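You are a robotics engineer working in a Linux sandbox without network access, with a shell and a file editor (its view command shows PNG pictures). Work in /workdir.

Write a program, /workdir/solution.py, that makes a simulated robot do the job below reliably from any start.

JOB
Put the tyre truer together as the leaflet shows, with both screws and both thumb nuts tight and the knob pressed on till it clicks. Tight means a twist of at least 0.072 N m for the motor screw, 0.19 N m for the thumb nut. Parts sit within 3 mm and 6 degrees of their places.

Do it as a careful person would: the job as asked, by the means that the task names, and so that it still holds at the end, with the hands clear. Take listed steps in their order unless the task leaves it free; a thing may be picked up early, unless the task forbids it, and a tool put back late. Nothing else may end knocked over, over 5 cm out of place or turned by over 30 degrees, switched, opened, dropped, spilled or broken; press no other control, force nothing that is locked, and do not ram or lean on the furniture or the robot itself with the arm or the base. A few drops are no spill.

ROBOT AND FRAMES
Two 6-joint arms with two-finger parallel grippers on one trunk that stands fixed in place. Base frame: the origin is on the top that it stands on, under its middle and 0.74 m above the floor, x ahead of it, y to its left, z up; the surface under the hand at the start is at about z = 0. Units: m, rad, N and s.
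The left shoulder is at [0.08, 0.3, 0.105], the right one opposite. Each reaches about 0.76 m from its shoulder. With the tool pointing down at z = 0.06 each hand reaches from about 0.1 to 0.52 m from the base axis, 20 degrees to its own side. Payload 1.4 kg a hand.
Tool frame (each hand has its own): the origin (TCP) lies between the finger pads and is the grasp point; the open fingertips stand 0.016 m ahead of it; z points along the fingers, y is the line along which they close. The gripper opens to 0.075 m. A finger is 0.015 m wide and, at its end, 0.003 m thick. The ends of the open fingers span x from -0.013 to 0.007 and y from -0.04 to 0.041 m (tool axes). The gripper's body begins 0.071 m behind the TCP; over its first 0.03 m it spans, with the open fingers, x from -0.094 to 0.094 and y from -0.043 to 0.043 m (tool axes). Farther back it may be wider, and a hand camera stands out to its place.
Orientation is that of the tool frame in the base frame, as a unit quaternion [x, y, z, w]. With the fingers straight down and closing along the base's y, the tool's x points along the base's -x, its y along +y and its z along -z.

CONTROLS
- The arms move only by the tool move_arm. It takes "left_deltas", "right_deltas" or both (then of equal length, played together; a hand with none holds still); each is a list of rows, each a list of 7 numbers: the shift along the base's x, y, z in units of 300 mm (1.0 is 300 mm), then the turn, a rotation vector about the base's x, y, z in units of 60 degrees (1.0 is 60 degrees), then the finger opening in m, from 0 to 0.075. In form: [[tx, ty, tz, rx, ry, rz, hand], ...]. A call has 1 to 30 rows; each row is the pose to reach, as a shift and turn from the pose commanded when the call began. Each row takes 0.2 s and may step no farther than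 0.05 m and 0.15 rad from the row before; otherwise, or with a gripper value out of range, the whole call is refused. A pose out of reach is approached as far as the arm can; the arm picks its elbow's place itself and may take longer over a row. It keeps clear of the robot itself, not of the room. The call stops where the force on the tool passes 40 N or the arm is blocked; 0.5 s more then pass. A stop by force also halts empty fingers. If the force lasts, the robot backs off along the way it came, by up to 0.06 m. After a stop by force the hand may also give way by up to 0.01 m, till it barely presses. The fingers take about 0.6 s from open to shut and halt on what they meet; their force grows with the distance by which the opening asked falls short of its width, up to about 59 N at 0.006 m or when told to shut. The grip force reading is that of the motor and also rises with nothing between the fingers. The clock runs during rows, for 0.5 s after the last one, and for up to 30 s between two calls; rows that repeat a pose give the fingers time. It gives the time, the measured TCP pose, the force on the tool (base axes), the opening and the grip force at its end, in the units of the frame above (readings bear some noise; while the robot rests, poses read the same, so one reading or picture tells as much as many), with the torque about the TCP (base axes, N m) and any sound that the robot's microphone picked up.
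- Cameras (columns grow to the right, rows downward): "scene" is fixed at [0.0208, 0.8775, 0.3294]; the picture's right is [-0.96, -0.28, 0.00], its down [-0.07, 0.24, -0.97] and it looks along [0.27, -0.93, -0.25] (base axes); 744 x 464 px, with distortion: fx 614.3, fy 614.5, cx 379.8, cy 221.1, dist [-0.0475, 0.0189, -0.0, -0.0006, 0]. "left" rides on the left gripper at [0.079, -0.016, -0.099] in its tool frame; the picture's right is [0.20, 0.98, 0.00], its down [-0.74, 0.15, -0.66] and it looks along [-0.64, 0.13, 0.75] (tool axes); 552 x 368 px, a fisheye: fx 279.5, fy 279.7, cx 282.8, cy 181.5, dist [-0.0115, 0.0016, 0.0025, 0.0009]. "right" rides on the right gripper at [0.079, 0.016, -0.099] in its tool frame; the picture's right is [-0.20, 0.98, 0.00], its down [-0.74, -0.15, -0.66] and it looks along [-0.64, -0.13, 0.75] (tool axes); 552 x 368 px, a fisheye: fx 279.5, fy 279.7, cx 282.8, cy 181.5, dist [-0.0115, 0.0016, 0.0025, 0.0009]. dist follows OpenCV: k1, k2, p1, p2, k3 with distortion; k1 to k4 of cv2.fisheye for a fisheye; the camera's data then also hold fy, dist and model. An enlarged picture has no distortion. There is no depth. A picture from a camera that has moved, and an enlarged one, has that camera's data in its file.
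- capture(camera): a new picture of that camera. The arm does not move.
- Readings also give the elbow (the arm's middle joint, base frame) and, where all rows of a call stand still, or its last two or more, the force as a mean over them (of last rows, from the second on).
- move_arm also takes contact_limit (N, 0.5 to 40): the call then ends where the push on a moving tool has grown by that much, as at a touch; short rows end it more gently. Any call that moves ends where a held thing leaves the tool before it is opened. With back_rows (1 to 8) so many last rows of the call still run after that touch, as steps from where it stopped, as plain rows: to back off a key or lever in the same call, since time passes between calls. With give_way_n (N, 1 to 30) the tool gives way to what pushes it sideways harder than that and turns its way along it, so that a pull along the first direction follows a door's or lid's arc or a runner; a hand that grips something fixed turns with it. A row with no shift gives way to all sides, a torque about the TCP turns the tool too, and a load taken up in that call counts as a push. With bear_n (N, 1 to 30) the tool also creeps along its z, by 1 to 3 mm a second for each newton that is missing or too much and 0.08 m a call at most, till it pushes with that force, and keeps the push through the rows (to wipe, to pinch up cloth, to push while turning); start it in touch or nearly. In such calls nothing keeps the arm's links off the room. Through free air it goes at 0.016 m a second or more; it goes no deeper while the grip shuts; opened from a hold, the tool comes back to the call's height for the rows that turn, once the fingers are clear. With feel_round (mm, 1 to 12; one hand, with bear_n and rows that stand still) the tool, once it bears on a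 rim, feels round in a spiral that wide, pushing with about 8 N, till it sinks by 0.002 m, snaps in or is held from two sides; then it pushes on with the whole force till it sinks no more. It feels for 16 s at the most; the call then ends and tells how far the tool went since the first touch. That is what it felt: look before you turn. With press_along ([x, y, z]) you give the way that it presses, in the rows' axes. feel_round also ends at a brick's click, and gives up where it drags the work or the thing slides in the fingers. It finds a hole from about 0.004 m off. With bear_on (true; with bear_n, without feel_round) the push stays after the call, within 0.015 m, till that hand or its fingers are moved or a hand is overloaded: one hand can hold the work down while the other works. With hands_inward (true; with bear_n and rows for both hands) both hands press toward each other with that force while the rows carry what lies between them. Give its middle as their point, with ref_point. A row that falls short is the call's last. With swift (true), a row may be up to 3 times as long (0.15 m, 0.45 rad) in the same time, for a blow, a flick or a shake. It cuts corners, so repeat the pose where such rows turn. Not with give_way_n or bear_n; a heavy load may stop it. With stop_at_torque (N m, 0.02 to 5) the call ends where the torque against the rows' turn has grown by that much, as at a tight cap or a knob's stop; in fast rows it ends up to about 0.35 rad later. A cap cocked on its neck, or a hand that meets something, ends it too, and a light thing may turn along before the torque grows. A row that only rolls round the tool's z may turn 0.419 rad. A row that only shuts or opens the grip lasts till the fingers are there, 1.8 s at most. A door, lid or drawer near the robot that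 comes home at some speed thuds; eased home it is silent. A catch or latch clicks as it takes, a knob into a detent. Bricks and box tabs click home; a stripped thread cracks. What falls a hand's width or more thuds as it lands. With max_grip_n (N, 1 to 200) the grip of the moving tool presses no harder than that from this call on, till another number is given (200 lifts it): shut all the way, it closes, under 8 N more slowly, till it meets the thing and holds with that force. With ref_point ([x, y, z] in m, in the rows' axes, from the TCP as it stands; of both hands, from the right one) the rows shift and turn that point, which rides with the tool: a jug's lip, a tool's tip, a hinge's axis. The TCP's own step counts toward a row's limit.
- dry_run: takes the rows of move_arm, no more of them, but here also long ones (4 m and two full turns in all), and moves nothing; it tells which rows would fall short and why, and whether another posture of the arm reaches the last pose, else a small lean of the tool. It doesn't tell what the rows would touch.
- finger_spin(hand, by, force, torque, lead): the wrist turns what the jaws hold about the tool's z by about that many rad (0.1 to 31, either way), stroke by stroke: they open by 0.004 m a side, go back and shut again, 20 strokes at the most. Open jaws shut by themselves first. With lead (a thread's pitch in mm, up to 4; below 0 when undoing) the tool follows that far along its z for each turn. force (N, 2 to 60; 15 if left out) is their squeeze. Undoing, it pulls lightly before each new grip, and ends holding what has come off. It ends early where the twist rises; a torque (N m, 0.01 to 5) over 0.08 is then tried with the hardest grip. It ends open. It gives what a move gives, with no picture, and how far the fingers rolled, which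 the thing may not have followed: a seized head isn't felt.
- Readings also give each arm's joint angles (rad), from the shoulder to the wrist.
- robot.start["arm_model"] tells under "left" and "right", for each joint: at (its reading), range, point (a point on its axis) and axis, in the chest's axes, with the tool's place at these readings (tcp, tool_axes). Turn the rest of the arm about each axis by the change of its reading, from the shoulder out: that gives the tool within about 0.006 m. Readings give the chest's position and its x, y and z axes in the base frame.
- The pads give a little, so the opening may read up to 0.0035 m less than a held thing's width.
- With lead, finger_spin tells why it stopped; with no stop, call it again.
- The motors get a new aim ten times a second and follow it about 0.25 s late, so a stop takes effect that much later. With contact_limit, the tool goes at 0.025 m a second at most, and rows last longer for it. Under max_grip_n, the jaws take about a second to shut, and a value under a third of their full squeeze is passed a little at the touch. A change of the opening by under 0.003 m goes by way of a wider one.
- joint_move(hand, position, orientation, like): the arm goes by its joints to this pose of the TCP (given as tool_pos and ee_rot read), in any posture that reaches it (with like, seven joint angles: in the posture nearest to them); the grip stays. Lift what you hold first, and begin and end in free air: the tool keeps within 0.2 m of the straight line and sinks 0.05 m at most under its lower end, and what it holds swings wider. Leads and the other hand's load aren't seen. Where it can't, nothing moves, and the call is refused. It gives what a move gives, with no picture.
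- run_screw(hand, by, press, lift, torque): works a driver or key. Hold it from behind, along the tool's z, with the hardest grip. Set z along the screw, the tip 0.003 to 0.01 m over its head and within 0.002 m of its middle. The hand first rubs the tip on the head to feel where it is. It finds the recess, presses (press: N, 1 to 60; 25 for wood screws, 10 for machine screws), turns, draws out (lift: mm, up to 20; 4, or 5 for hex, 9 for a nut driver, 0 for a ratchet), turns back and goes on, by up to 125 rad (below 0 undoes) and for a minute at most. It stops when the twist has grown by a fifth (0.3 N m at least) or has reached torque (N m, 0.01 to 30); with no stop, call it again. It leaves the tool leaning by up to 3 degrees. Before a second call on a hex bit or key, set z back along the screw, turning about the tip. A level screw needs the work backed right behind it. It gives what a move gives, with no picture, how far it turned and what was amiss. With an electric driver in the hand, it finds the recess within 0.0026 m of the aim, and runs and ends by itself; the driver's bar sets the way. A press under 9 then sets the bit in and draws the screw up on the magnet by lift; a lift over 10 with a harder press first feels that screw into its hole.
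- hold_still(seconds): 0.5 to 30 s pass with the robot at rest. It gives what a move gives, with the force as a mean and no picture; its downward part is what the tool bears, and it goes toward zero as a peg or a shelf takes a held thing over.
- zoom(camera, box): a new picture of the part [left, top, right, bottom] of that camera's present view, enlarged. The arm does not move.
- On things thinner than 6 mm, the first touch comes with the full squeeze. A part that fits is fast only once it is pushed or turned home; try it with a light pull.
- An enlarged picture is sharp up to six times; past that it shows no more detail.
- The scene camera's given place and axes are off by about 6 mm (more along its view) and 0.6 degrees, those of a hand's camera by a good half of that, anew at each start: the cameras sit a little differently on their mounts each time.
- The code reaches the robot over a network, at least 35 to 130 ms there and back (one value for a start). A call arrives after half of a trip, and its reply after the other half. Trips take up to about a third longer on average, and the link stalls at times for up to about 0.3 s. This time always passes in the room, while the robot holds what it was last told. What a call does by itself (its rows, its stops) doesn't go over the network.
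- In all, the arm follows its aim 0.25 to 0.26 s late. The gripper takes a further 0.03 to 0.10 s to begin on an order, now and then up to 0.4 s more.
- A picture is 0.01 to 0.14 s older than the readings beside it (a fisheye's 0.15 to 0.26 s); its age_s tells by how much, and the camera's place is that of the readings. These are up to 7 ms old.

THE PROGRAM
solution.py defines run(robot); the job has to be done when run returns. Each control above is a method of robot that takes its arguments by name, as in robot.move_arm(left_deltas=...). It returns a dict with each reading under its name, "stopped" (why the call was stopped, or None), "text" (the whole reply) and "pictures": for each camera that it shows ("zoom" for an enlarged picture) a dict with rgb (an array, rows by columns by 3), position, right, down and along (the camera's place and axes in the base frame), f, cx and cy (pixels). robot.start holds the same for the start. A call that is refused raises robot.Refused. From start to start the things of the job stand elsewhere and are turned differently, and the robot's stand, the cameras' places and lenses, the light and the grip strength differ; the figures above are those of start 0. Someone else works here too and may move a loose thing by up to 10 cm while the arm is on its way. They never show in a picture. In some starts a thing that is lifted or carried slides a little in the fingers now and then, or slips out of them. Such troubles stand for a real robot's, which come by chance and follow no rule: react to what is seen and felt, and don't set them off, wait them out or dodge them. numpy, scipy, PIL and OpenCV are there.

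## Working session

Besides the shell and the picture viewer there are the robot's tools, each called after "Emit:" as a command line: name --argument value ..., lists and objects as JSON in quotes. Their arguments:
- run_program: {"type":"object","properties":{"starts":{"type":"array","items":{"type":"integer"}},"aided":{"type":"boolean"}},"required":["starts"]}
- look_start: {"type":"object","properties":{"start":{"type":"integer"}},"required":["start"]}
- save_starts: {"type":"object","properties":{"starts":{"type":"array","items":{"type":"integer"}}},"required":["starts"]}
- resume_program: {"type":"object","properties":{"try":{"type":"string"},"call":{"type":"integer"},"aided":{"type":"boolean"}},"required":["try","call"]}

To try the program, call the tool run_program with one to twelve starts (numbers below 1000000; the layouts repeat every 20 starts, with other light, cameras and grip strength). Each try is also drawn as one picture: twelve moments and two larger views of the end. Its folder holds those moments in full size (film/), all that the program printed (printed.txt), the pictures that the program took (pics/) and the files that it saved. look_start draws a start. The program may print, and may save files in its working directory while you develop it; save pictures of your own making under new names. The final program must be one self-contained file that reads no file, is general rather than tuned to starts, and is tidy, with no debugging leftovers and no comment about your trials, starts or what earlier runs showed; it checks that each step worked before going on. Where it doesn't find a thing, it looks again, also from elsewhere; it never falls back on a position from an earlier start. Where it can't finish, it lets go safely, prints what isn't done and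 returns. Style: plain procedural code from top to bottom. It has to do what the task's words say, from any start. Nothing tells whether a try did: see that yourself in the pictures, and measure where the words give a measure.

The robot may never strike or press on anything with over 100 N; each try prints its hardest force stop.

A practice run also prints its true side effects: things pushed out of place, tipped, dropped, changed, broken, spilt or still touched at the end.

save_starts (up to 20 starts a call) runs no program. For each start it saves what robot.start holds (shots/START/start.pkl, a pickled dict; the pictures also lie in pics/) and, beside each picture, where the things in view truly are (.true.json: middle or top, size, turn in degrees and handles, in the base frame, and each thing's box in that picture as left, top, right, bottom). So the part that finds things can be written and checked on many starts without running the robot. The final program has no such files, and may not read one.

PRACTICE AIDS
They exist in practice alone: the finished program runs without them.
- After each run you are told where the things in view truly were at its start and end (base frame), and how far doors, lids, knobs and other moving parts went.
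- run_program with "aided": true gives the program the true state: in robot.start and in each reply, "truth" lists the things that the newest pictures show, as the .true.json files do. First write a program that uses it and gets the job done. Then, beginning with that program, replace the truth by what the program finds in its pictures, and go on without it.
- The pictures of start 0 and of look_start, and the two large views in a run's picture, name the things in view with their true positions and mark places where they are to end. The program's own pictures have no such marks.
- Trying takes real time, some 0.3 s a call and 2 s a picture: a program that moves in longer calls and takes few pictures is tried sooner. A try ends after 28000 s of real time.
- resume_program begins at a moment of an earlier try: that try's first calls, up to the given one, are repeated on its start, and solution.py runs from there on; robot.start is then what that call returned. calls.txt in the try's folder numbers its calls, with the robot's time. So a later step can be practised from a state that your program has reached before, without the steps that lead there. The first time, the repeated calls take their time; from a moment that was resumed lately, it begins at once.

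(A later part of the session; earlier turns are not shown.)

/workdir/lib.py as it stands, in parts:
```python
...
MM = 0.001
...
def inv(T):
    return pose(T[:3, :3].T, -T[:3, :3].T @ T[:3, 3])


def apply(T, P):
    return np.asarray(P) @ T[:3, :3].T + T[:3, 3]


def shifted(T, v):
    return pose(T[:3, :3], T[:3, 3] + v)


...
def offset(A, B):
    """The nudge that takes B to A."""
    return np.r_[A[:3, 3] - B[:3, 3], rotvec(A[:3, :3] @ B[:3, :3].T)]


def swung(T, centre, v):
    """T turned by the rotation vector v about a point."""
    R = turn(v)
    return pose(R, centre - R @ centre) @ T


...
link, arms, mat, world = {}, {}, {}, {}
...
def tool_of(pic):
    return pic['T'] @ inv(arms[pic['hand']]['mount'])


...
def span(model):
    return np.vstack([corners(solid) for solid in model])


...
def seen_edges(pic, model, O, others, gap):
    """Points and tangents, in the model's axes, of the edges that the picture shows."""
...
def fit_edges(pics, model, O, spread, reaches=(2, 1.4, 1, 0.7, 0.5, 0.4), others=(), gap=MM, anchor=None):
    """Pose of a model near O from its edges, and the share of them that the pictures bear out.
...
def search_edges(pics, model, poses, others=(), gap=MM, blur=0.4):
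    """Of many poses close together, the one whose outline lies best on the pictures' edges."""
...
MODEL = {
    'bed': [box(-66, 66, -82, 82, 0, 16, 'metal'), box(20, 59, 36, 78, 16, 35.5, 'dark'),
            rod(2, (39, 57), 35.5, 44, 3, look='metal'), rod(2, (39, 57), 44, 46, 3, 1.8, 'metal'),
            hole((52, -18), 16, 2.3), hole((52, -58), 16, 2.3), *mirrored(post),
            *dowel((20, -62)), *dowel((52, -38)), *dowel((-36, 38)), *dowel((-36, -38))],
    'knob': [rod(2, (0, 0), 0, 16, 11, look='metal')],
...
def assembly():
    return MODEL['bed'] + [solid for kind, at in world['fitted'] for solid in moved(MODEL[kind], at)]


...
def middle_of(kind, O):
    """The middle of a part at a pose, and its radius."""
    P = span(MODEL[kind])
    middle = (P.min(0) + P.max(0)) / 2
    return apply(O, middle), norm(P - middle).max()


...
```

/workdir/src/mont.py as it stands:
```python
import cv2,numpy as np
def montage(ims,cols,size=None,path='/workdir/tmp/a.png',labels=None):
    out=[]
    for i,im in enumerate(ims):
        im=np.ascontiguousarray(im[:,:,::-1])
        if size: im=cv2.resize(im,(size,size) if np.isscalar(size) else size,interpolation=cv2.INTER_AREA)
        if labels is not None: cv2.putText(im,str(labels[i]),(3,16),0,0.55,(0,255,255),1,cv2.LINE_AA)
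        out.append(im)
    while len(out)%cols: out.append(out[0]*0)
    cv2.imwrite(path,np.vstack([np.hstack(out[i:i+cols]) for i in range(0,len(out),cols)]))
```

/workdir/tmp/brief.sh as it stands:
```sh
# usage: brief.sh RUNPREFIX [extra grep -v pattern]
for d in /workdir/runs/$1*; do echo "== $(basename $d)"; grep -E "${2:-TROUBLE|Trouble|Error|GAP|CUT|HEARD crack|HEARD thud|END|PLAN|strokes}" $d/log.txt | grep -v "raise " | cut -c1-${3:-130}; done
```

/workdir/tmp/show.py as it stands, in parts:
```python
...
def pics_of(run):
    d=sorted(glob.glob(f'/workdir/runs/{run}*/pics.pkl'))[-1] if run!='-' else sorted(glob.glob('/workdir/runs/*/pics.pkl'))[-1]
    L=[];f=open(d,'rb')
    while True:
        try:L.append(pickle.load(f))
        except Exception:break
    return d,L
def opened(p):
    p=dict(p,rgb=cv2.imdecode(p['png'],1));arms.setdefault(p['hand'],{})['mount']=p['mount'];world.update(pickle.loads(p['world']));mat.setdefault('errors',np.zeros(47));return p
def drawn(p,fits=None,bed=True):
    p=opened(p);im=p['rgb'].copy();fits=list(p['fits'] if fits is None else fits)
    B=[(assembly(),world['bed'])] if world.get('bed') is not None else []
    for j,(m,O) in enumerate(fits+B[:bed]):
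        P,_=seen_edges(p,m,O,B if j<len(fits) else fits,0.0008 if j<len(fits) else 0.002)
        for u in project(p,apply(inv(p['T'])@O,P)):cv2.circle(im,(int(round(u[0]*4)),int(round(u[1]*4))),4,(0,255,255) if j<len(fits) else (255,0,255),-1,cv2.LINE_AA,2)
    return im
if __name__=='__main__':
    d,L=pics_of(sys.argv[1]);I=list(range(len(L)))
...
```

```bash
cd /workdir; sh tmp/brief.sh 039 "TROUBLE|Error|GAP|END|HEARD (crack|thud)|meet the" 150
```

```text
== 039_start40
533 TROUBLE the bed is not where it was
751 GAP 0.0 [265.92 434.72 157.33]
751 TROUBLE the motor slipped in the fingers
894 TROUBLE the motor is not where it was
3751 GAP 0.0 [ 280.65 -106.12   93.67]
3751 TROUBLE the block slipped in the fingers
3879 TROUBLE the fingers did not grip the block
4120 END t 1986.2 cpu 164.76
== 039_start41
3224 END t 1431.5 cpu 68.74
== 039_start42
1985 GAP 0.0 [ 236.54 -276.3    90.43]
1985 TROUBLE the clamp slipped in the fingers
3569 END t 1648.4 cpu 86.02
== 039_start43
1257 TROUBLE a pose is out of reach
1257 TROUBLE there is no room to put the screw down
1257 TROUBLE there is no room to put the screw down
1258 TROUBLE there is no room to put the screw down
1258 TROUBLE there is no room to put the screw down
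1259 END t 541.7 cpu 41.62
== 039_start48
1159 TROUBLE the screw is not where it was
3751 END t 1735.2 cpu 102.69
== 039_start49
524 TROUBLE the screw is not where it was
3632 END t 1618.8 cpu 104.06
== 039_start50
1726 TROUBLE the clamp is not where it was
3232 END t 1497.0 cpu 78.87
== 039_start51
1532 TROUBLE the spindle is not where it was
2640 GAP 0.0 [ 389.97 -322.49  118.55]
2640 TROUBLE the nut slipped in the fingers
3484 END t 1620.4 cpu 94.88
== 039_start52
2985 END t 1383.4 cpu 69.31
== 039_start53
3102 END t 1438.8 cpu 68.4
== 039_start57
215 TROUBLE the knob is not where it was
3665 END t 1637.2 cpu 93.05
== 039_start67
1342 TROUBLE the screw is not on its pins
1466 TROUBLE the screw is not on its pins
1839 TROUBLE a screw was not found
2250 TROUBLE a screw was not found
2584 TROUBLE a screw was not found
2584 END t 1434.3 cpu 157.04
```

```bash
cd /workdir; awk '/CHECKPOINT step3/{f=1} f' runs/039_start43/log.txt | cut -c1-200 | head -70; echo ======; awk '/CHECKPOINT step3/{f=1} f' runs/039_start67/log.txt | grep -v "travel .* z 0.17"| cut -c1-200 | head -90
```

```text
1184 CHECKPOINT step3 call 291 t 504.8 pic 65 cpu 37.13
1184 PLAN screw left 5 1.0 3.6 stage False t 504.8
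1189   travel right z 0.09 to [ 250. -420.  170.] t 512.7
1192   travel left z 0.08 to [511.29 144.71  45.29] t 516.3
1196     look screw [ 0.27  0.03  0.   -0.   -0.    0.  ] 0.95 True
1201     line up [-0.73  1.48 -4.04 -2.35  2.51  7.54]
1208     look screw [-0.53  0.19 -0.    0.   -0.    0.  ] 0.89 True
1208     at grasp [-0.38  1.6  -0.87 -1.02  2.77  0.37]
1215     look screw [ 0.05 -0.1  -0.    0.   -0.    0.  ] 0.9 True
1215     at grasp [ 1.39 -0.17  3.04  0.06 -6.83  2.59]
1222     look screw [ 0.03  0.06 -0.    0.   -0.    0.  ] 0.91 True
1222     at grasp [-0.12 -0.16 -0.33 -0.16  1.83  1.41]
1226   gripped screw 7.7 58.6
1231       in hand [-0.2   0.07  0.26  0.07 -5.52 -0.04] 0.84
1236   travel left z 0.08 to [421.48 -81.44  65.31] t 535.6
1241       in hand [ 0.43 -0.4   0.11 14.18 44.66 -7.5 ] 0.74
1242       bed [ 0.33 -0.05 -2.37] 0.62
1246     line up [ -2.52  -1.19   0.12 -11.14  -2.87  -6.59]
1252     line up [-0.12 -0.24  2.45 -3.5  -1.7  -1.26]
1257       slid? [  -8.32    0.13   -3.66    1.45 -307.53   -0.52] 0.0 0.6
1257       in hand [0. 0. 0. 0. 0. 0.] 0.0
1257       bed [ 0.34 -0.01 -4.79] 0.6
1257 TROUBLE a pose is out of reach
1257 TROUBLE there is no room to put the screw down
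1257 TROUBLE there is no room to put the screw down
1258 TROUBLE there is no room to put the screw down
1258 TROUBLE there is no room to put the screw down
1259 END t 541.7 cpu 41.62
======
1241 CHECKPOINT step3 call 332 t 567.5 pic 65 cpu 41.35
1242 PLAN screw left 3 0.2 2.7 stage False t 567.5
1252   travel left z 0.12 to [175.5  210.24  35.96] t 576.3
1258     look screw [ 0.25 -0.54 -0.   -0.   -0.   -0.  ] 0.92 True
1263     line up [ -1.02   0.79  -1.87   1.19  -0.32 -12.69]
1271     look screw [-0.38 -0.16 -0.   -0.    0.   -0.  ] 0.91 True
1271     at grasp [ 0.07 -0.24 -0.34  2.9   5.24 -5.69]
1273   gripped screw 7.6 59.3
1277       in hand [-0.   -0.07  0.17  2.99 -1.78 -0.92] 0.86
1284   travel left z 0.11 to [407.98 -51.64  62.98] t 592.0
1288       in hand [ 0.62 -0.26  0.13 10.83 55.52 -3.97] 0.85
1289       bed [ 0.21 -0.24 -3.43] 0.66
1296     line up [ -1.28  -1.84   1.89  -3.94  -6.01 -18.42]
1302     line up [-0.14 -0.14 -1.76  1.82  5.38 -2.34]
1306       in hand [ 0.61 -0.14  0.13  3.43 50.06 -1.2 ] 0.84
1306       bed [-0.07  0.12 -0.72] 0.68
1317       slid? [ -1.26   0.3    3.13   2.2  261.98  -1.  ] 0.28 0.56
1317       in hand [0. 0. 0. 0. 0. 0.] 0.28
1317       bed [0.07 0.2  0.71] 0.62
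1317     try 0 [  1.16  -2.79  -2.39 157.21 133.15  -5.91] F [ 2.7 -2.9  3.4]
1324       slid? [  -9.77    0.21   -4.69   -0.09 -308.21    0.03] 0.48 0.17
1324       in hand [ 0.07 -0.26  0.01 -0.83 -2.47  0.51] 0.48
1325       bed [ 0.16 -0.04  0.36] 0.62
1325     pushed 0.0 8.49 F [ 1.1 -1.5  2.1]
1331 strokes right 172.5 lean 0.1 yaw 93.79
1335   travel left z 0.09 to [250. 418. 170.] t 614.4
1338   travel right z 0.09 to [410.8  -54.24  74.97] t 620.5
1342       bed [-0.37  0.07  1.67] 0.67
1342     over seat [-0.4  -1.6  -2.49 -0.    0.    0.  ] 0.17
1342 TROUBLE the screw is not on its pins
1348   travel right z 0.09 to [ 250. -402.  170.] t 628.7
1441 found bed 0.73 [362.55   6.34   6.  ]
1442 found block 0.85 (array([ 261.5 , -290.18,    6.  ]), -76, 0)
1443 found spindle 0.72 (array([ 377.02, -141.26,    6.05]), 2, 0)
1444 found clamp 0.79 (array([ 347.2 , -216.91,    6.  ]), 14, 0)
1446 found nut 0.85 (array([ 481.87, -192.94,    6.  ]), 0, 0)
1447 found nut 0.82 (array([ 74.03, -99.88,  -0.  ]), 0, 0)
1449 found screw 0.36 (array([ 521.81, -183.64,    7.03]), -87, 77)
1450 strokes right 172.5 lean 0.1 yaw 93.8
1461   travel right z 0.09 to [410.67 -54.36  74.97] t 720.1
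1466       bed [-0.06  0.09  0.73] 0.65
1466     over seat [ 0.02  0.   -1.93  0.    0.    0.  ] 0.15
1466 TROUBLE the screw is not on its pins
1471   travel right z 0.09 to [ 250. -402.  170.] t 728.5
1561 found bed 0.73 [362.51   6.34   6.  ]
1561 found block 0.85 (array([ 261.47, -290.1 ,    6.  ]), -76, 0)
1562 found spindle 0.69 (array([ 376.9 , -141.44,    6.72]), -178, 0)
1563 found clamp 0.79 (array([ 347.33, -216.84,    6.  ]), 14, 0)
1565 found nut 0.86 (array([ 481.91, -192.83,    6.  ]), 0, 0)
1567 found nut 0.8 (array([ 74.01, -99.96,   0.  ]), 0, 0)
1570 found screw 0.38 (array([ 522.52, -188.44,    6.09]), -87, 78)
1572 found screw 0.38 (array([ 522.52, -188.44,    6.09]), -87, 78)
1575 found screw 0.38 (array([ 522.52, -188.44,    6.09]), -87, 78)
1585   travel left z 0.15 to [350. 280. 150.] t 821.5
1589   travel left z 0.15 to [460. 300. 150.] t 823.7
1592   travel left z 0.15 to [390. 390. 150.] t 826.8
1596   travel left z 0.15 to [380. 418. 150.] t 828.1
1600   travel left z 0.15 to [270. 418. 150.] t 830.2
1608   travel left z 0.15 to [300. 300. 150.] t 835.4
1612   travel left z 0.15 to [260. 280. 150.] t 837.6
1615   travel left z 0.15 to [260. 160. 150.] t 840.4
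1620   travel left z 0.15 to [240.  60. 150.] t 843.5
1626   travel left z 0.15 to [360.  60. 150.] t 846.7
1630   travel left z 0.15 to [440. 120. 150.] t 849.7
1635   travel left z 0.15 to [250. 418. 170.] t 853.0
1637   travel right z 0.15 to [ 350. -280.  150.] t 855.1
1641   travel right z 0.15 to [ 460. -300.  150.] t 857.7
1646   travel right z 0.15 to [ 390. -390.  150.] t 861.0
1649   travel right z 0.15 to [ 380. -402.  150.] t 862.3
1654   travel right z 0.15 to [ 270. -402.  150.] t 864.4
1661   travel right z 0.15 to [ 300. -300.  150.] t 869.7
1666   travel right z 0.15 to [ 260. -280.  150.] t 871.9
1670   travel right z 0.15 to [ 260. -160.  150.] t 874.2
1675   travel right z 0.15 to [240. -60. 150.] t 876.6
1680   travel right z 0.15 to [360. -60. 150.] t 879.8
1685   travel right z 0.15 to [ 440. -120.  150.] t 882.6
1689   travel right z 0.15 to [ 250. -402.  170.] t 885.7
1695 found screw 0.42 (array([520.7 , -83.99,   8.75]), -96, 73)
1700 found screw 0.42 (array([520.7 , -83.99,   8.75]), -96, 73)
1710   travel left z 0.15 to [300. 210. 150.] t 899.1
1715   travel left z 0.15 to [410. 230. 150.] t 901.3
1720   travel left z 0.15 to [340. 320. 150.] t 904.5
1723   travel left z 0.15 to [330. 418. 150.] t 906.5
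1727   travel left z 0.15 to [220. 370. 150.] t 908.7
1738   travel left z 0.15 to [250. 230. 150.] t 917.3
1742   travel left z 0.15 to [210. 210. 150.] t 919.4
1747   travel left z 0.15 to [210.  90. 150.] t 921.5
1752   travel left z 0.15 to [190. -10. 150.] t 923.8
1757   travel left z 0.15 to [310. -10. 150.] t 926.9
1762   travel left z 0.15 to [390.  50. 150.] t 929.6
```

```bash
cd /workdir/tmp; python - <<'E'
from show import *
ims=[];lab=[]
for run,I in (('039_start43',range(65,73)),('039_start67',range(66,74))):
    d,L=pics_of(run)
    for i in I:
        if i<len(L) and L[i]['tag']!='look': ims.append(drawn(L[i]));lab.append(f"{run[-2:]} {i} {L[i]['tag']}")
montage(ims[:9],3,size=500,labels=lab)
E
```

```text
(no output)
```

View /workdir/tmp/a.png

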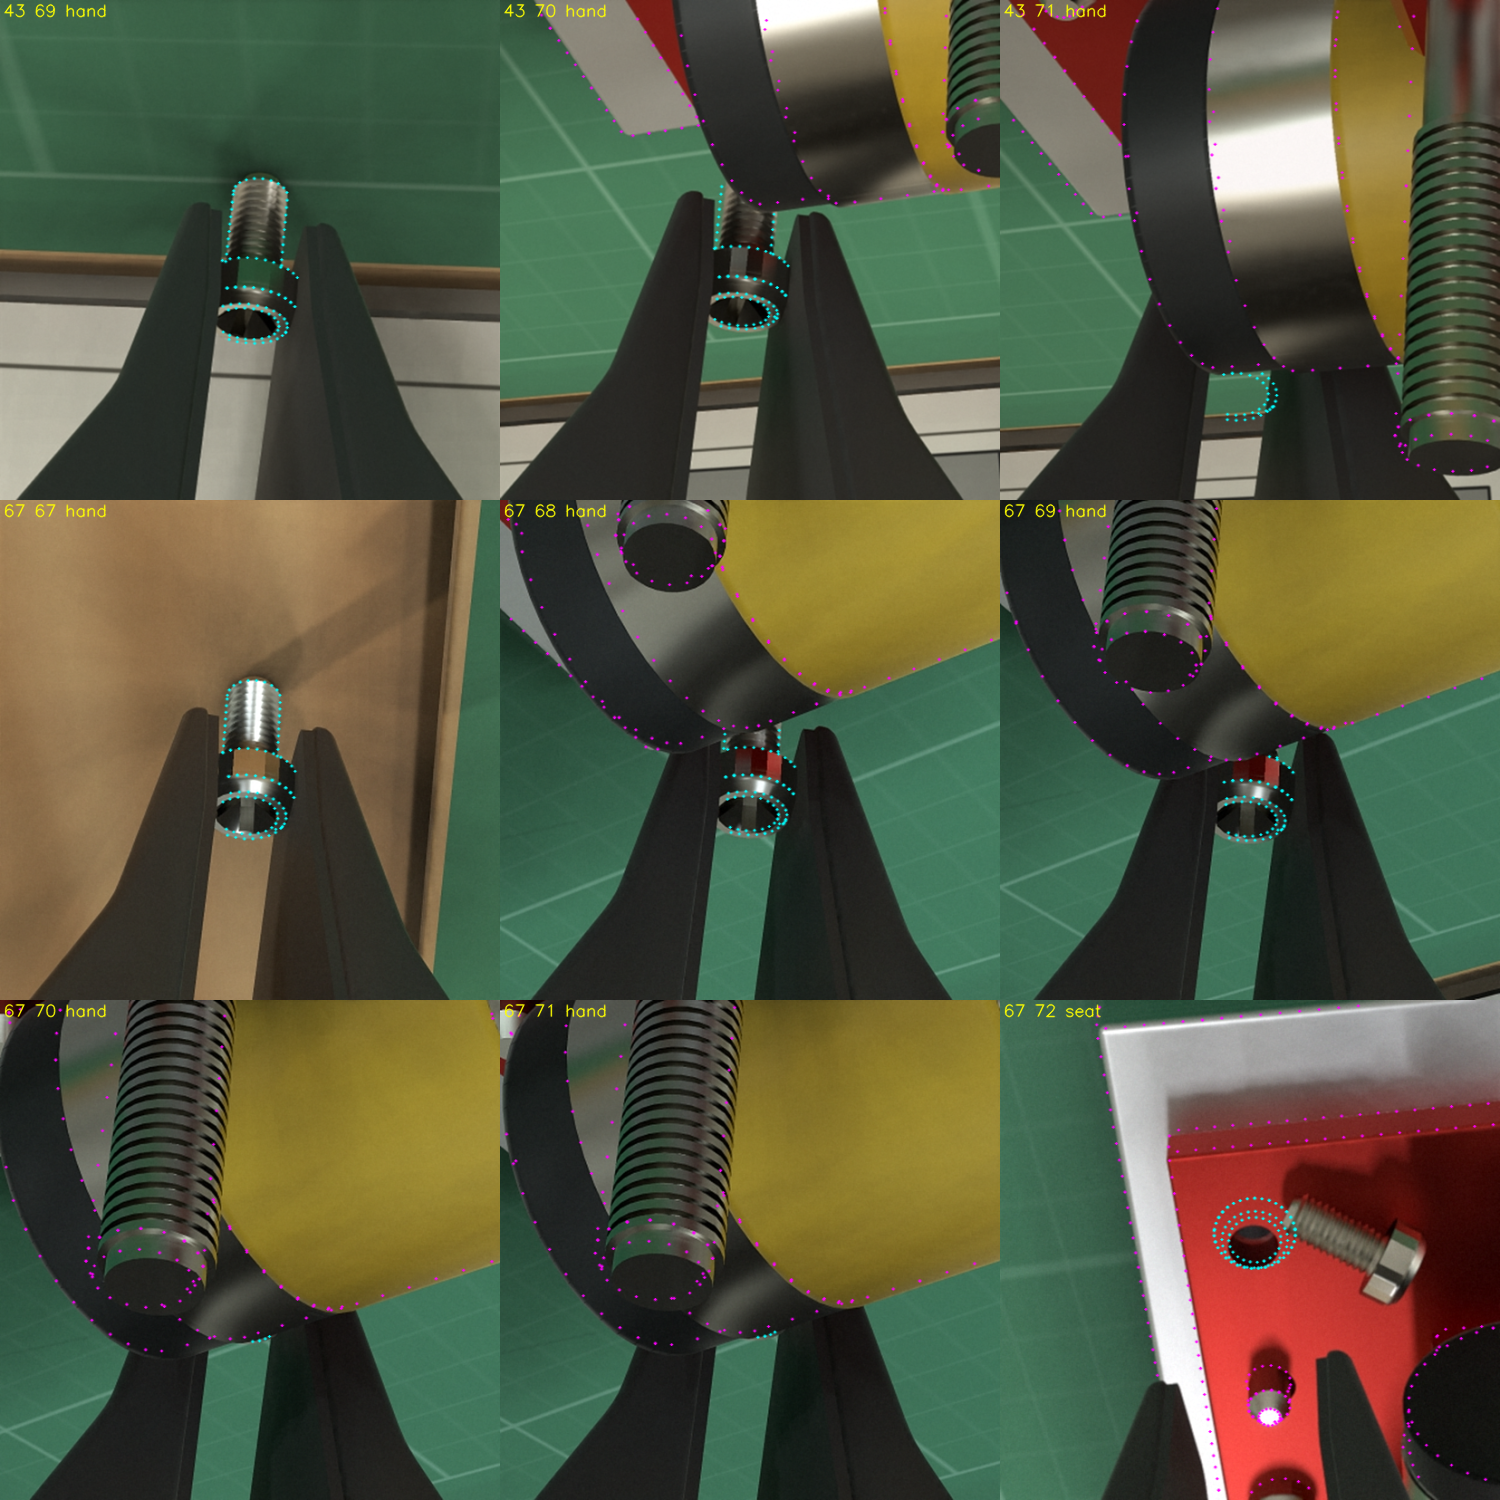

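```bash
cd /workdir; grep -E "PLAN|TROUBLE|GAP|found (bed|motor|block)|look (motor|block)|bed share|gripped (motor|block)|set down|slid" runs/039_start40/log.txt | cut -c1-150 | head -70; grep -c slid runs/03[69]*/log.txt | tr '\n' ' '; grep -H slid runs/03[69]*/log.txt | cut -c10-140 | head -50
```

```text
159 found bed 0.75 [379.77  73.54   6.  ]
162 found motor 0.88 (array([380.12, 236.09,   6.  ]), 161, 0)
164 found block 0.74 (array([ 275.65, -215.88,    6.  ]), -9, 0)
195 PLAN knob left 0 0.0 0.4 stage False t 87.5
319 PLAN motor left 1 0.5 0.3 stage False t 133.1
327     look motor [ 0.14 -0.25  0.    0.    0.   -2.38] 0.87 True
342     look motor [-0.33  0.17  0.   -0.   -0.    0.99] 0.88 True
346   gripped motor 52.4 58.7
373       slid? [ 6.62 -0.92  5.87  6.51 15.09 24.3 ] 0.28 0.36
401       slid? [ 6.86 -0.51  6.05  0.65 22.49 16.9 ] 0.22 0.39
415       slid? [ 7.18 -0.41  6.14  4.25 36.93 12.04] 0.27 0.39
427       slid? [ 7.47 -0.64  6.31 12.12 53.99  9.05] 0.28 0.4
441       slid? [ 16.86   0.13   6.67   0.84 235.14  -1.81] 0.19 0.37
452       slid? [ 17.62   0.09   6.41  -3.62 256.56   3.31] 0.2 0.32
464       slid? [ 15.19   0.01   6.9    1.08 188.66   2.  ] 0.19 0.4
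480       slid? [ 15.79  -0.2    6.86   4.33 201.35   4.93] 0.19 0.33
497       slid? [ 15.92   0.04   7.87   0.88 195.24   2.87] 0.19 0.3
497 bed share 0.42
512       slid? [ 14.74   0.2    8.14   2.71 173.49  -3.39] 0.18 0.38
512 bed share 0.24
533       slid? [ 17.85  -0.26   6.08   2.41 217.35   8.33] 0.21 0.35
533 bed share 0.12
533 TROUBLE the bed is not where it was
554       slid? [ 16.73   0.06   7.21   2.51 204.31  -0.85] 0.17 0.36
568     set down [-1.23 -0.62  0.78 -1.14  2.61 -1.04] [-0.1  1.2  0.8]
690 found bed 0.78 [337.23  73.6    6.  ]
692 found motor 0.89 (array([270.49, 451.92,   5.7 ]), -58, 1)
692 found block 0.76 (array([ 275.62, -215.7 ,    6.  ]), -9, 0)
705 PLAN motor left 0 0.0 0.4 stage False t 284.2
727     look motor [-0.16  0.42  0.   -0.   -0.   -0.89] 0.82 True
739     look motor [ 0.3  -0.11 -0.   -0.   -0.    0.91] 0.83 True
742   gripped motor 52.4 59.3
751 GAP 0.0 [265.92 434.72 157.33]
751 TROUBLE the motor slipped in the fingers
863 found bed 0.77 [337.18  73.55   6.  ]
864 found motor 0.91 (array([267.7 , 456.46,   5.96]), -56, 1)
864 found block 0.75 (array([ 275.56, -215.76,    6.  ]), -9, 0)
877 PLAN motor left 3 0.2 1.2 stage False t 383.6
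894     look motor [   7.86    1.11   15.39   65.84 -343.91  -49.62] 0.1 True
894 TROUBLE the motor is not where it was
1002 found bed 0.77 [337.19  73.59   6.  ]
1002 found motor 0.85 (array([338.96, 449.62,   6.  ]), -67, 0)
1003 found block 0.75 (array([ 275.61, -215.74,    6.  ]), -9, 0)
1012 PLAN motor left 1 1.1 1.2 stage False t 475.4
1027     look motor [ 0.02  0.01  0.   -0.   -0.   -6.18] 0.88 True
1037     look motor [-0.01  0.03  0.   -0.    0.    1.7 ] 0.87 True
1040   gripped motor 52.4 59.0
1113 PLAN screw left 0 0.3 1.6 stage False t 530.9
1746 PLAN screw left 0 0.0 1.4 stage False t 805.6
2435 PLAN spindle right 0 0.3 0.6 stage False t 1085.6
2533 PLAN clamp left 9 0.0 0.2 stage False t 1129.4
2629 PLAN nut right 3 0.2 0.9 stage False t 1175.6
2672       slid? [ -0.09  -0.24   1.67   1.   -96.35  -0.32] 0.24 0.81
3191 PLAN nut right 2 0.3 0.5 stage False t 1425.9
3240 bed share 0.36
3715 PLAN block right 0 0.0 0.3 stage [ 276.17 -101.83    6.  ] t 1690.1
3725     look block [ 0.62 -0.02  0.   -0.   -0.   -2.32] 0.83 True
3733     look block [-0.68 -0.2  -0.   -0.    0.   -0.41] 0.76 True
3739     look block [ 0.15 -0.07 -0.    0.    0.   -0.01] 0.75 True
3744   gripped block 18.1 59.2
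3751 GAP 0.0 [ 280.65 -106.12   93.67]
3751 TROUBLE the block slipped in the fingers
3838 found bed 0.72 [336.74  73.73   6.  ]
3839 found block 0.75 (array([ 286.34, -198.97,    6.  ]), -7, 0)
3839 PLAN block left 25 2.2 2.0 stage False t 1781.8
3851     look block [-0.08 -0.35 -0.   -0.    0.    0.22] 0.85 True
3859     look block [-0.03 -0.08 -0.   -0.   -0.    0.42] 0.85 True
3865     look block [-0.08  0.13 -0.   -0.   -0.    0.7 ] 0.93 True
3870     look block [ 0.34 -0.03  0.   -0.    0.   -0.59] 0.91 True
3875     look block [ 0.05 -0.43  0.   -0.    0.   -0.4 ] 0.81 True
runs/036_start32/log.txt:0 runs/036_start33/log.txt:0 runs/036_start34/log.txt:0 runs/036_start35/log.txt:2 runs/036_start36/log.txt:0 runs/036_start37/log.txt:0 runs/036_start38/log.txt:0 runs/036_start39/log.txt:0 runs/036_start44/log.txt:0 runs/036_start45/log.txt:0 runs/036_start46/log.txt:2 runs/036_start47/log.txt:0 runs/039_start40/log.txt:13 runs/039_start41/log.txt:0 runs/039_start42/log.txt:1 runs/039_start43/log.txt:1 runs/039_start48/log.txt:1 runs/039_start49/log.txt:2 runs/039_start50/log.txt:0 runs/039_start51/log.txt:0 runs/039_start52/log.txt:0 runs/039_start53/log.txt:0 runs/039_start57/log.txt:3 runs/039_start67/log.txt:2 start35/log.txt:445       slid? [  -8.7     0.14   -4.77    0.32 -300.45    0.  ] 0.0 0.29
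start35/log.txt:452       slid? [  -8.4     0.16   -4.75    0.41 -298.9    -0.01] 0.0 0.22
start46/log.txt:509       slid? [  -7.82    0.45   -4.02    2.38 -300.48    0.03] 0.0 0.15
start46/log.txt:517       slid? [  -7.94    0.52   -4.02    3.1  -301.64    0.04] 0.0 0.15
start40/log.txt:373       slid? [ 6.62 -0.92  5.87  6.51 15.09 24.3 ] 0.28 0.36
start40/log.txt:401       slid? [ 6.86 -0.51  6.05  0.65 22.49 16.9 ] 0.22 0.39
start40/log.txt:415       slid? [ 7.18 -0.41  6.14  4.25 36.93 12.04] 0.27 0.39
start40/log.txt:427       slid? [ 7.47 -0.64  6.31 12.12 53.99  9.05] 0.28 0.4
start40/log.txt:441       slid? [ 16.86   0.13   6.67   0.84 235.14  -1.81] 0.19 0.37
start40/log.txt:452       slid? [ 17.62   0.09   6.41  -3.62 256.56   3.31] 0.2 0.32
start40/log.txt:464       slid? [ 15.19   0.01   6.9    1.08 188.66   2.  ] 0.19 0.4
start40/log.txt:480       slid? [ 15.79  -0.2    6.86   4.33 201.35   4.93] 0.19 0.33
start40/log.txt:497       slid? [ 15.92   0.04   7.87   0.88 195.24   2.87] 0.19 0.3
start40/log.txt:512       slid? [ 14.74   0.2    8.14   2.71 173.49  -3.39] 0.18 0.38
start40/log.txt:533       slid? [ 17.85  -0.26   6.08   2.41 217.35   8.33] 0.21 0.35
start40/log.txt:554       slid? [ 16.73   0.06   7.21   2.51 204.31  -0.85] 0.17 0.36
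start40/log.txt:2672       slid? [ -0.09  -0.24   1.67   1.   -96.35  -0.32] 0.24 0.81
start42/log.txt:371       slid? [ -1.57   0.2    3.87  -4.14 -67.98  -1.94] 0.58 0.79
start43/log.txt:1257       slid? [  -8.32    0.13   -3.66    1.45 -307.53   -0.52] 0.0 0.6
start48/log.txt:2161       slid? [  3.6    0.01   0.16  -0.32 229.1   -0.01] 0.6 0.6
start49/log.txt:1383       slid? [  0.43  -0.15  -0.09   1.84 322.77   0.86] 0.55 0.51
start49/log.txt:1400       slid? [  4.03   0.23  -1.62   0.89 265.52   0.48] 0.59 0.68
start57/log.txt:698       slid? [  -8.37   -0.02   -4.48   -0.64 -300.07    0.  ] 0.0 0.15
start57/log.txt:2212       slid? [  2.99  -0.    -0.22  -0.32 193.24  -1.48] 0.59 0.62
start57/log.txt:2251       slid? [ 1.21 -0.02 -0.29  1.21 89.33 -0.2 ] 0.59 0.57
start67/log.txt:1317       slid? [ -1.26   0.3    3.13   2.2  261.98  -1.  ] 0.28 0.56
start67/log.txt:1324       slid? [  -9.77    0.21   -4.69   -0.09 -308.21    0.03] 0.48 0.17
```

```bash
cd /workdir; cat > tmp/tries.py <<'E'
import re,glob,sys,collections
S=collections.defaultdict(list)
for d in sorted(sum([glob.glob(f'/workdir/runs/{r}*') for r in sys.argv[1:]],[])):
    cur=None
    for l in open(d+'/log.txt'):
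        m=re.search(r'PLAN (\w+) (\w+) (\d+) (\S+) (\S+) stage (\S+)',l)
        if m:cur=[m.group(1),m.group(2)[0]+m.group(3),float(m.group(5)),0,d[-2:],1.0];(S[cur[0]].append(cur) if m.group(6)=='False' else None)
        if ' try ' in l:cur[3]+=1
        m=re.search(r'in hand \[.*\] (\S+)',l)
        if m:cur[5]=min(cur[5],float(m.group(1)))
for k,v in S.items():
    v=[x for x in v if x[3]]
    print(k,'tries',collections.Counter(x[3] for x in v).most_common(), 'least shares',sorted(x[5] for x in v)[:8])
print(' '.join(f'{x[4]}:{x[1]}/{x[2]}/n{x[3]}/{x[5]}' for x in sorted(S['screw'],key=lambda x:x[2]) if x[2]>1.9))
E
python tmp/tries.py 033 036 039
```

```text
knob tries [(1, 34), (2, 2)] least shares [0.69, 0.69, 0.7, 0.71, 0.72, 0.72, 0.72, 0.73]
motor tries [(1, 33), (2, 3), (8, 1)] least shares [0.17, 0.34, 0.4, 0.64, 0.74, 0.75, 0.75, 0.75]
screw tries [(1, 55), (2, 9), (3, 2), (18, 1)] least shares [0.0, 0.0, 0.0, 0.0, 0.28, 0.7, 0.7, 0.72]
spindle tries [(1, 28), (2, 2)] least shares [0.53, 0.59, 0.59, 0.6, 0.61, 0.61, 0.61, 0.61]
clamp tries [(1, 29)] least shares [0.76, 0.77, 0.77, 0.78, 0.78, 0.79, 0.8, 0.8]
nut tries [(1, 43), (3, 5), (2, 5), (6, 2), (4, 1), (24, 1), (12, 1)] least shares [0.24, 0.29, 0.57, 0.62, 0.66, 0.68, 0.68, 0.68]
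block tries [(1, 26), (2, 1), (3, 1)] least shares [0.71, 0.74, 0.74, 0.74, 0.75, 0.75, 0.77, 0.77]
20:l0/2.0/n1/0.91 27:l0/2.0/n18/0.72 36:r2/2.1/n1/0.81 48:r2/2.1/n2/0.83 28:l0/2.2/n1/0.86 20:l1/2.3/n2/0.0 35:r1/2.3/n1/0.0 46:r1/2.3/n1/0.0 28:l2/2.4/n1/0.81 48:l2/2.4/n0/1.0 23:r4/2.5/n1/0.95 37:l1/2.5/n1/0.83 38:r4/2.5/n1/0.95 43:r4/2.5/n1/0.95 48:l1/2.5/n2/0.89 57:l1/2.5/n1/0.0 67:l4/2.6/n1/0.92 47:l4/2.7/n1/0.93 67:l3/2.7/n1/0.28 21:l4/2.9/n1/0.87 33:l4/2.9/n1/0.9 53:l4/2.9/n1/0.87 41:l4/3.0/n1/0.93 22:l4/3.1/n1/0.91 32:l4/3.1/n1/0.9 42:l4/3.1/n1/0.7 52:l4/3.2/n1/0.91 35:l4/3.6/n2/0.96 43:l5/3.6/n0/0.0 26:l4/3.7/n1/0.92 32:l4/3.7/n1/0.93 52:l4/3.7/n2/0.86 23:l4/3.8/n1/0.88 46:l4/3.8/n1/0.93
```

```bash
cd /workdir; python tmp/tries.py 036 039 | head -7; sed -n '/PLAN motor left 1 0.5/,/TROUBLE the bed/p' runs/039_start40/log.txt | grep -v slid | cut -c1-130 | head -40; cd tmp; python - <<'E'
from show import *
ims=[];lab=[]
d,L=pics_of('039_start40')
I=[i for i,p in enumerate(L) if p['tag']=='hand'];print(I)
J=[i for i in I if 28<i<48]
for i in [J[0],J[1],J[2],J[3],J[6],J[-1]]: ims.append(drawn(L[i]));lab.append(str(i))
montage(ims,3,size=500,labels=lab)
E
```

```text
knob tries [(1, 23), (2, 1)] least shares [0.7, 0.71, 0.72, 0.73, 0.73, 0.74, 0.74, 0.74]
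motor tries [(1, 23), (2, 1), (8, 1)] least shares [0.17, 0.64, 0.74, 0.75, 0.75, 0.75, 0.77, 0.77]
screw tries [(1, 38), (2, 7)] least shares [0.0, 0.0, 0.0, 0.28, 0.7, 0.77, 0.79, 0.8]
spindle tries [(1, 19), (2, 1)] least shares [0.59, 0.6, 0.61, 0.61, 0.62, 0.62, 0.62, 0.62]
clamp tries [(1, 20)] least shares [0.76, 0.77, 0.77, 0.78, 0.8, 0.81, 0.81, 0.81]
nut tries [(1, 31), (2, 3), (3, 3), (6, 2), (12, 1)] least shares [0.24, 0.62, 0.68, 0.68, 0.68, 0.68, 0.69, 0.69]
block tries [(1, 18), (2, 1), (3, 1)] least shares [0.71, 0.74, 0.74, 0.74, 0.75, 0.75, 0.77, 0.77]
319 PLAN motor left 1 0.5 0.3 stage False t 133.1
322   travel left z 0.09 to [403.94 260.09  73.79] t 136.0
327     look motor [ 0.14 -0.25  0.    0.    0.   -2.38] 0.87 True
333     line up [ 0.04 -1.06 -1.59 -5.08  1.56 -4.12]
342     look motor [-0.33  0.17  0.   -0.   -0.    0.99] 0.88 True
342     at grasp [ 0.56 -0.37 -1.14  2.05  5.59 -1.88]
346   gripped motor 52.4 58.7
352       in hand [-0.04  0.21 -0.13  4.55 -1.3  -5.82] 0.88
365   travel left z 0.14 to [401.33  49.65 100.93] t 153.4
373       in hand [ -1.42   0.13   0.16   3.33 -19.41  -0.66] 0.28
373       bed [0.04 0.31 2.01] 0.64
378     line up [-0.91 -1.7   3.51 -8.74 -4.14 -3.86]
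386     line up [-0.32 -1.03 -7.93  5.01  4.13 -5.15]
395     line up [ 0.15 -1.06 -7.51  7.38 17.16  1.3 ]
401       in hand [ -2.16   0.13   0.08  -2.89 -37.06   3.5 ] 0.22
401       bed [ 0.15 -0.09  2.55] 0.72
415       in hand [ -2.48   0.04   0.08  -8.53 -50.76   8.87] 0.27
415       bed [ 0.16  0.1  -0.41] 0.71
415     try 0 [  1.66   0.36  13.17  -0.89 -34.13  -5.05] F [ 0.5 -0.5 10.6]
427       in hand [ -3.07  -0.23   0.23  -9.83 -73.87  17.33] 0.28
428       bed [-0.15  0.06  0.42] 0.71
428     try 1 [  2.66  -0.1   13.08  -6.75 -37.12  -5.73] F [0.8 0.3 9. ]
441       in hand [  1.9    0.69   0.   -13.44  56.41  -2.14] 0.19
441       bed [ 0.   -0.16 -0.12] 0.74
441     try 2 [10.7   0.05 -0.09  6.87 14.92 21.61] F [ 5.6 -0.9  5.4]
452       in hand [ 1.56  0.71  0.02 -8.31 44.02 -5.95] 0.2
452       bed [ 0.27  0.13 -0.21] 0.74
452     try 3 [ 11.56  -1.73   1.86 -15.93 -78.38  12.65] F [5.  0.5 5.4]
464       in hand [ 1.69  0.63  0.04 -9.72 47.07 -2.59] 0.19
464       bed [-0.33 -0.01 -0.32] 0.75
464     try 4 [ 10.79  -2.44   1.15  -9.89 -57.78   8.16] F [ 9.1 -2.   6.6]
480       in hand [ 1.28 -0.05 -0.07  2.   33.26 -0.49] 0.19
480       bed [-0.97 -0.27 -7.8 ] 0.75
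480     try 5 [ 11.19  -2.54   0.47 -21.44 -35.91  14.48] F [8.3 0.1 3.4]
497       in hand [ 1.37 -0.1   0.02 -2.9  54.82  4.33] 0.19
497 bed share 0.42
498       bed [ -3.59  -0.08 -27.41] 0.72
498     try 6 [ 11.87  -2.71   1.69  -8.72 -41.25  19.62] F [11.4 -2.3  5.7]
512       in hand [ 1.53 -0.12 -0.   -3.02 55.72  5.04] 0.18
512 bed share 0.24
[26, 27, 28, 29, 30, 31, 35, 36, 37, 38, 39, 40, 41, 42, 43, 44, 45, 46, 47, 72, 120, 121, 122, 123, 124, 125, 131, 132, 133, 134, 135, 136, 153, 154, 155, 156, 157, 174, 175, 176, 177, 178, 182, 183, 184, 185, 186, 191, 192, 193, 194, 195, 212, 213, 214, 215, 216, 234, 287, 288, 291, 292, 293, 294, 295, 296]
```

View /workdir/tmp/a.png

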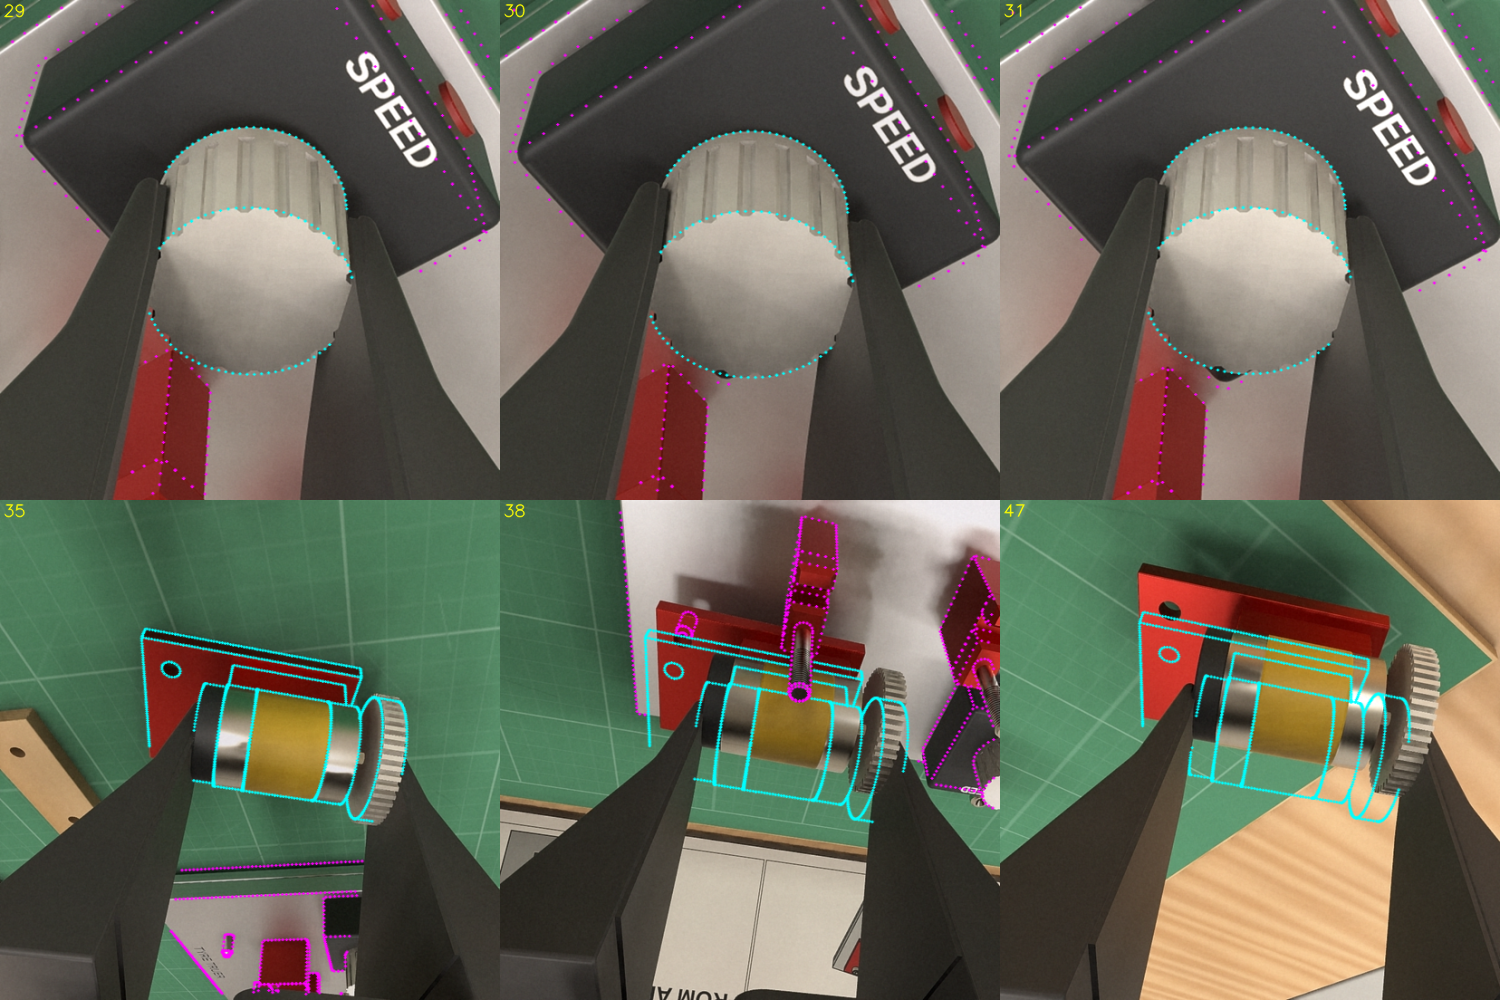

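```bash
cd /workdir/tmp; cat > slid.py <<'E'
from show import *
import time
def kind_of(m): return next(k for k in MODEL if span(m).shape==span(MODEL[k]).shape and np.allclose(span(m),span(MODEL[k])))
def setup(p):
    p=opened(p);m,O=p['fits'][0];held=inv(tool_of(p))@O
    return p,m,held,[dict(p,T=p['mount'])],[(assembly(),inv(tool_of(p))@world['bed'])],middle_of(kind_of(m),held)[1]/25
if __name__=='__main__':
    d,L=pics_of('039_start40');h0=setup(L[35])[2];ims=[]
    for i in (36,37,38,40,44,47):
        p,m,held,own,others,gap=setup(L[i]);t=time.time()
        tries=[swung(shifted(h0,np.array([x,0,z])*MM),np.array([0,0,0.012]),[0,pitch,0]) for x in np.arange(-15,15.1,1.5) for z in np.arange(-4.5,21,1.5) for pitch in np.linspace(-0.5,0.5,21)]
        S=search_edges(own,m,tries,others,gap,0.9)
        S,sh=fit_edges(own,m,S,[0.002,0.001,0.002,0.05,0.05,0.05],(2.5,1.8,1.3,1,0.7,0.5,0.4),others,gap)
        c=np.array([0,0,0.012]);print(i,(apply(S@inv(h0),c)-c)*1e3,offset(S,h0)[3:],round(sh,2),round(time.time()-t,1));ims.append(drawn(L[i],[(m,tool_of(p)@S)]))
    montage(ims,3,size=500)
    import collections;V=collections.defaultdict(list)
    for r in (41,42,43,48,49,52,57,67):
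        d,L=pics_of(f'039_start{r}')
        for q in L:
            if q['tag']=='hand':
                p,m,held,own,others,gap=setup(q);V[kind_of(m)].append(len(seen_edges(own[0],m,held,others,gap)[0])/len(seen_edges(own[0],m,held,[],gap)[0]))
    for k,v in V.items():print(k,np.sort(v)[:14])
E
python slid.py; cd ..; for r in 036 039; do for d in runs/${r}_*; do awk '/PLAN/{k=$3} k=="nut"&&/ try /{n++; if($3>=5)f=1; s=s"\n"$0} /pushed/{if(f)print FILENAME s; s="";f=0}' $d/log.txt | cut -c1-120; done; done
```

```text
36 [ 2.31  0.24 11.81] [-0.02  0.02  0.01] 0.8 0.6
37 [ 2.24  0.25 11.84] [-0.02  0.01  0.02] 0.82 0.5
38 [ 2.22  0.25 11.8 ] [-0.02  0.01  0.02] 0.82 0.6
40 [ 2.21  0.25 11.73] [-0.02  0.01  0.01] 0.84 1.0
44 [ 2.18  0.25 11.82] [-0.02  0.01  0.01] 0.85 0.9
47 [ 2.18  0.25 11.81] [-0.02  0.    0.02] 0.93 0.5
knob [1. 1. 1. 1. 1. 1. 1. 1. 1. 1. 1. 1. 1. 1.]
motor [0.77 0.82 0.83 0.84 0.86 0.87 0.9  0.9  0.9  0.9  0.9  0.93 0.94 0.94]
screw [0.   0.05 0.06 0.06 0.41 0.67 0.78 0.78 0.78 0.79 0.8  0.8  0.8  0.81]
spindle [0.78 0.78 0.81 0.82 0.83 0.84 0.84 0.84 0.86 0.89 0.89 0.91 0.94 1.  ]
clamp [0.81 0.82 0.85 0.87 0.87 0.89 1.   1.   1.   1.   1.   1.   1.   1.  ]
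nut [1. 1. 1. 1. 1. 1. 1. 1. 1. 1. 1. 1. 1. 1.]
block [1. 1. 1. 1. 1. 1. 1. 1. 1. 1. 1. 1. 1. 1.]
runs/036_start39/log.txt
1706     try 0 [ 0.45 -0.17 -0.76  5.53  2.52 -2.25] F [1.9 5.3 3.4]
1714     try 1 [ 0.57 -0.22 -0.73  5.42  5.31  0.56] F [-1.5 -3.1  0. ]
1722     try 2 [ 0.94 -0.2  -0.58  1.92 -5.71 -4.02] F [2.  3.8 2.9]
1730     try 3 [ -0.94   0.3    1.63  -2.07 -11.22   1.85] F [1.  5.2 3.6]
1738     try 4 [ 0.62 -0.27 -0.64  4.61  5.86  0.04] F [2.  6.3 4.5]
1746     try 5 [ 0.48 -0.56 -0.6   0.7  -2.02 -0.98] F [1.7 2.7 2.3]
1755     try 6 [ -0.72   0.77   1.64  -2.33 -10.99   0.12] F [1.7 3.8 3.5]
1765     try 7 [ 0.57 -0.24 -0.7   1.9   4.47  3.35] F [1.4 3.7 3.5]
1773     try 8 [ 0.6  -0.23 -0.66  1.83  4.32 -5.69] F [1.5 4.2 4. ]
1781     try 9 [ 0.67 -0.25 -0.54  1.86 -2.1  -4.09] F [1.3 2.9 3.4]
1789     try 10 [ -1.17  -0.55   1.54  -0.33 -11.77   5.15] F [1.7 4.2 4.8]
1795     try 11 [ 0.3  -0.03 -1.71  6.64  2.44 -3.27] F [1.  4.8 3.7]
runs/036_start46/log.txt
2037     try 0 [  0.17   1.32  -0.52  -3.18 -12.01   2.93] F [2.8 2.4 3.3]
2044     try 1 [ 0.31 -0.22  1.79  3.85 -3.5   0.43] F [2.3 1.9 2.5]
2050     try 2 [ 0.02  0.48 -0.24  8.49  8.16 -2.66] F [0.1 0.7 0.5]
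2056     try 3 [  2.5    2.5    0.13  -1.81 -29.04   1.35] F [2.9 2.6 2.8]
2063     try 4 [-2.08 -2.32  0.45 11.77 36.55 -5.39] F [1.9 0.4 1.3]
2070     try 5 [  0.58  -0.08  -2.19 -21.05 -22.24   9.43] F [0.1 0.7 0. ]
runs/039_start48/log.txt
2974     try 0 [ 0.16  0.3  -0.35 -7.52 -4.37 -1.06] F [4.  1.6 2.2]
2987     try 1 [ 0.15  0.26 -0.44 -6.13 -4.48 -0.59] F [4.5 3.  3.5]
3001     try 2 [ 0.2   0.26 -0.36 -6.85 -7.44  2.91] F [3.7 2.3 2.6]
3013     try 3 [ 2.18  1.81  1.93 26.93 -6.46 -0.68] F [-2.2 -0.1  1.1]
3026     try 4 [-2.79 -1.67  1.89 20.11 14.29 -1.73] F [3.2 1.6 4.5]
3039     try 5 [  0.01  -0.25  -1.59 -17.5    3.86  -1.16] F [0.2 0.2 0.2]
```

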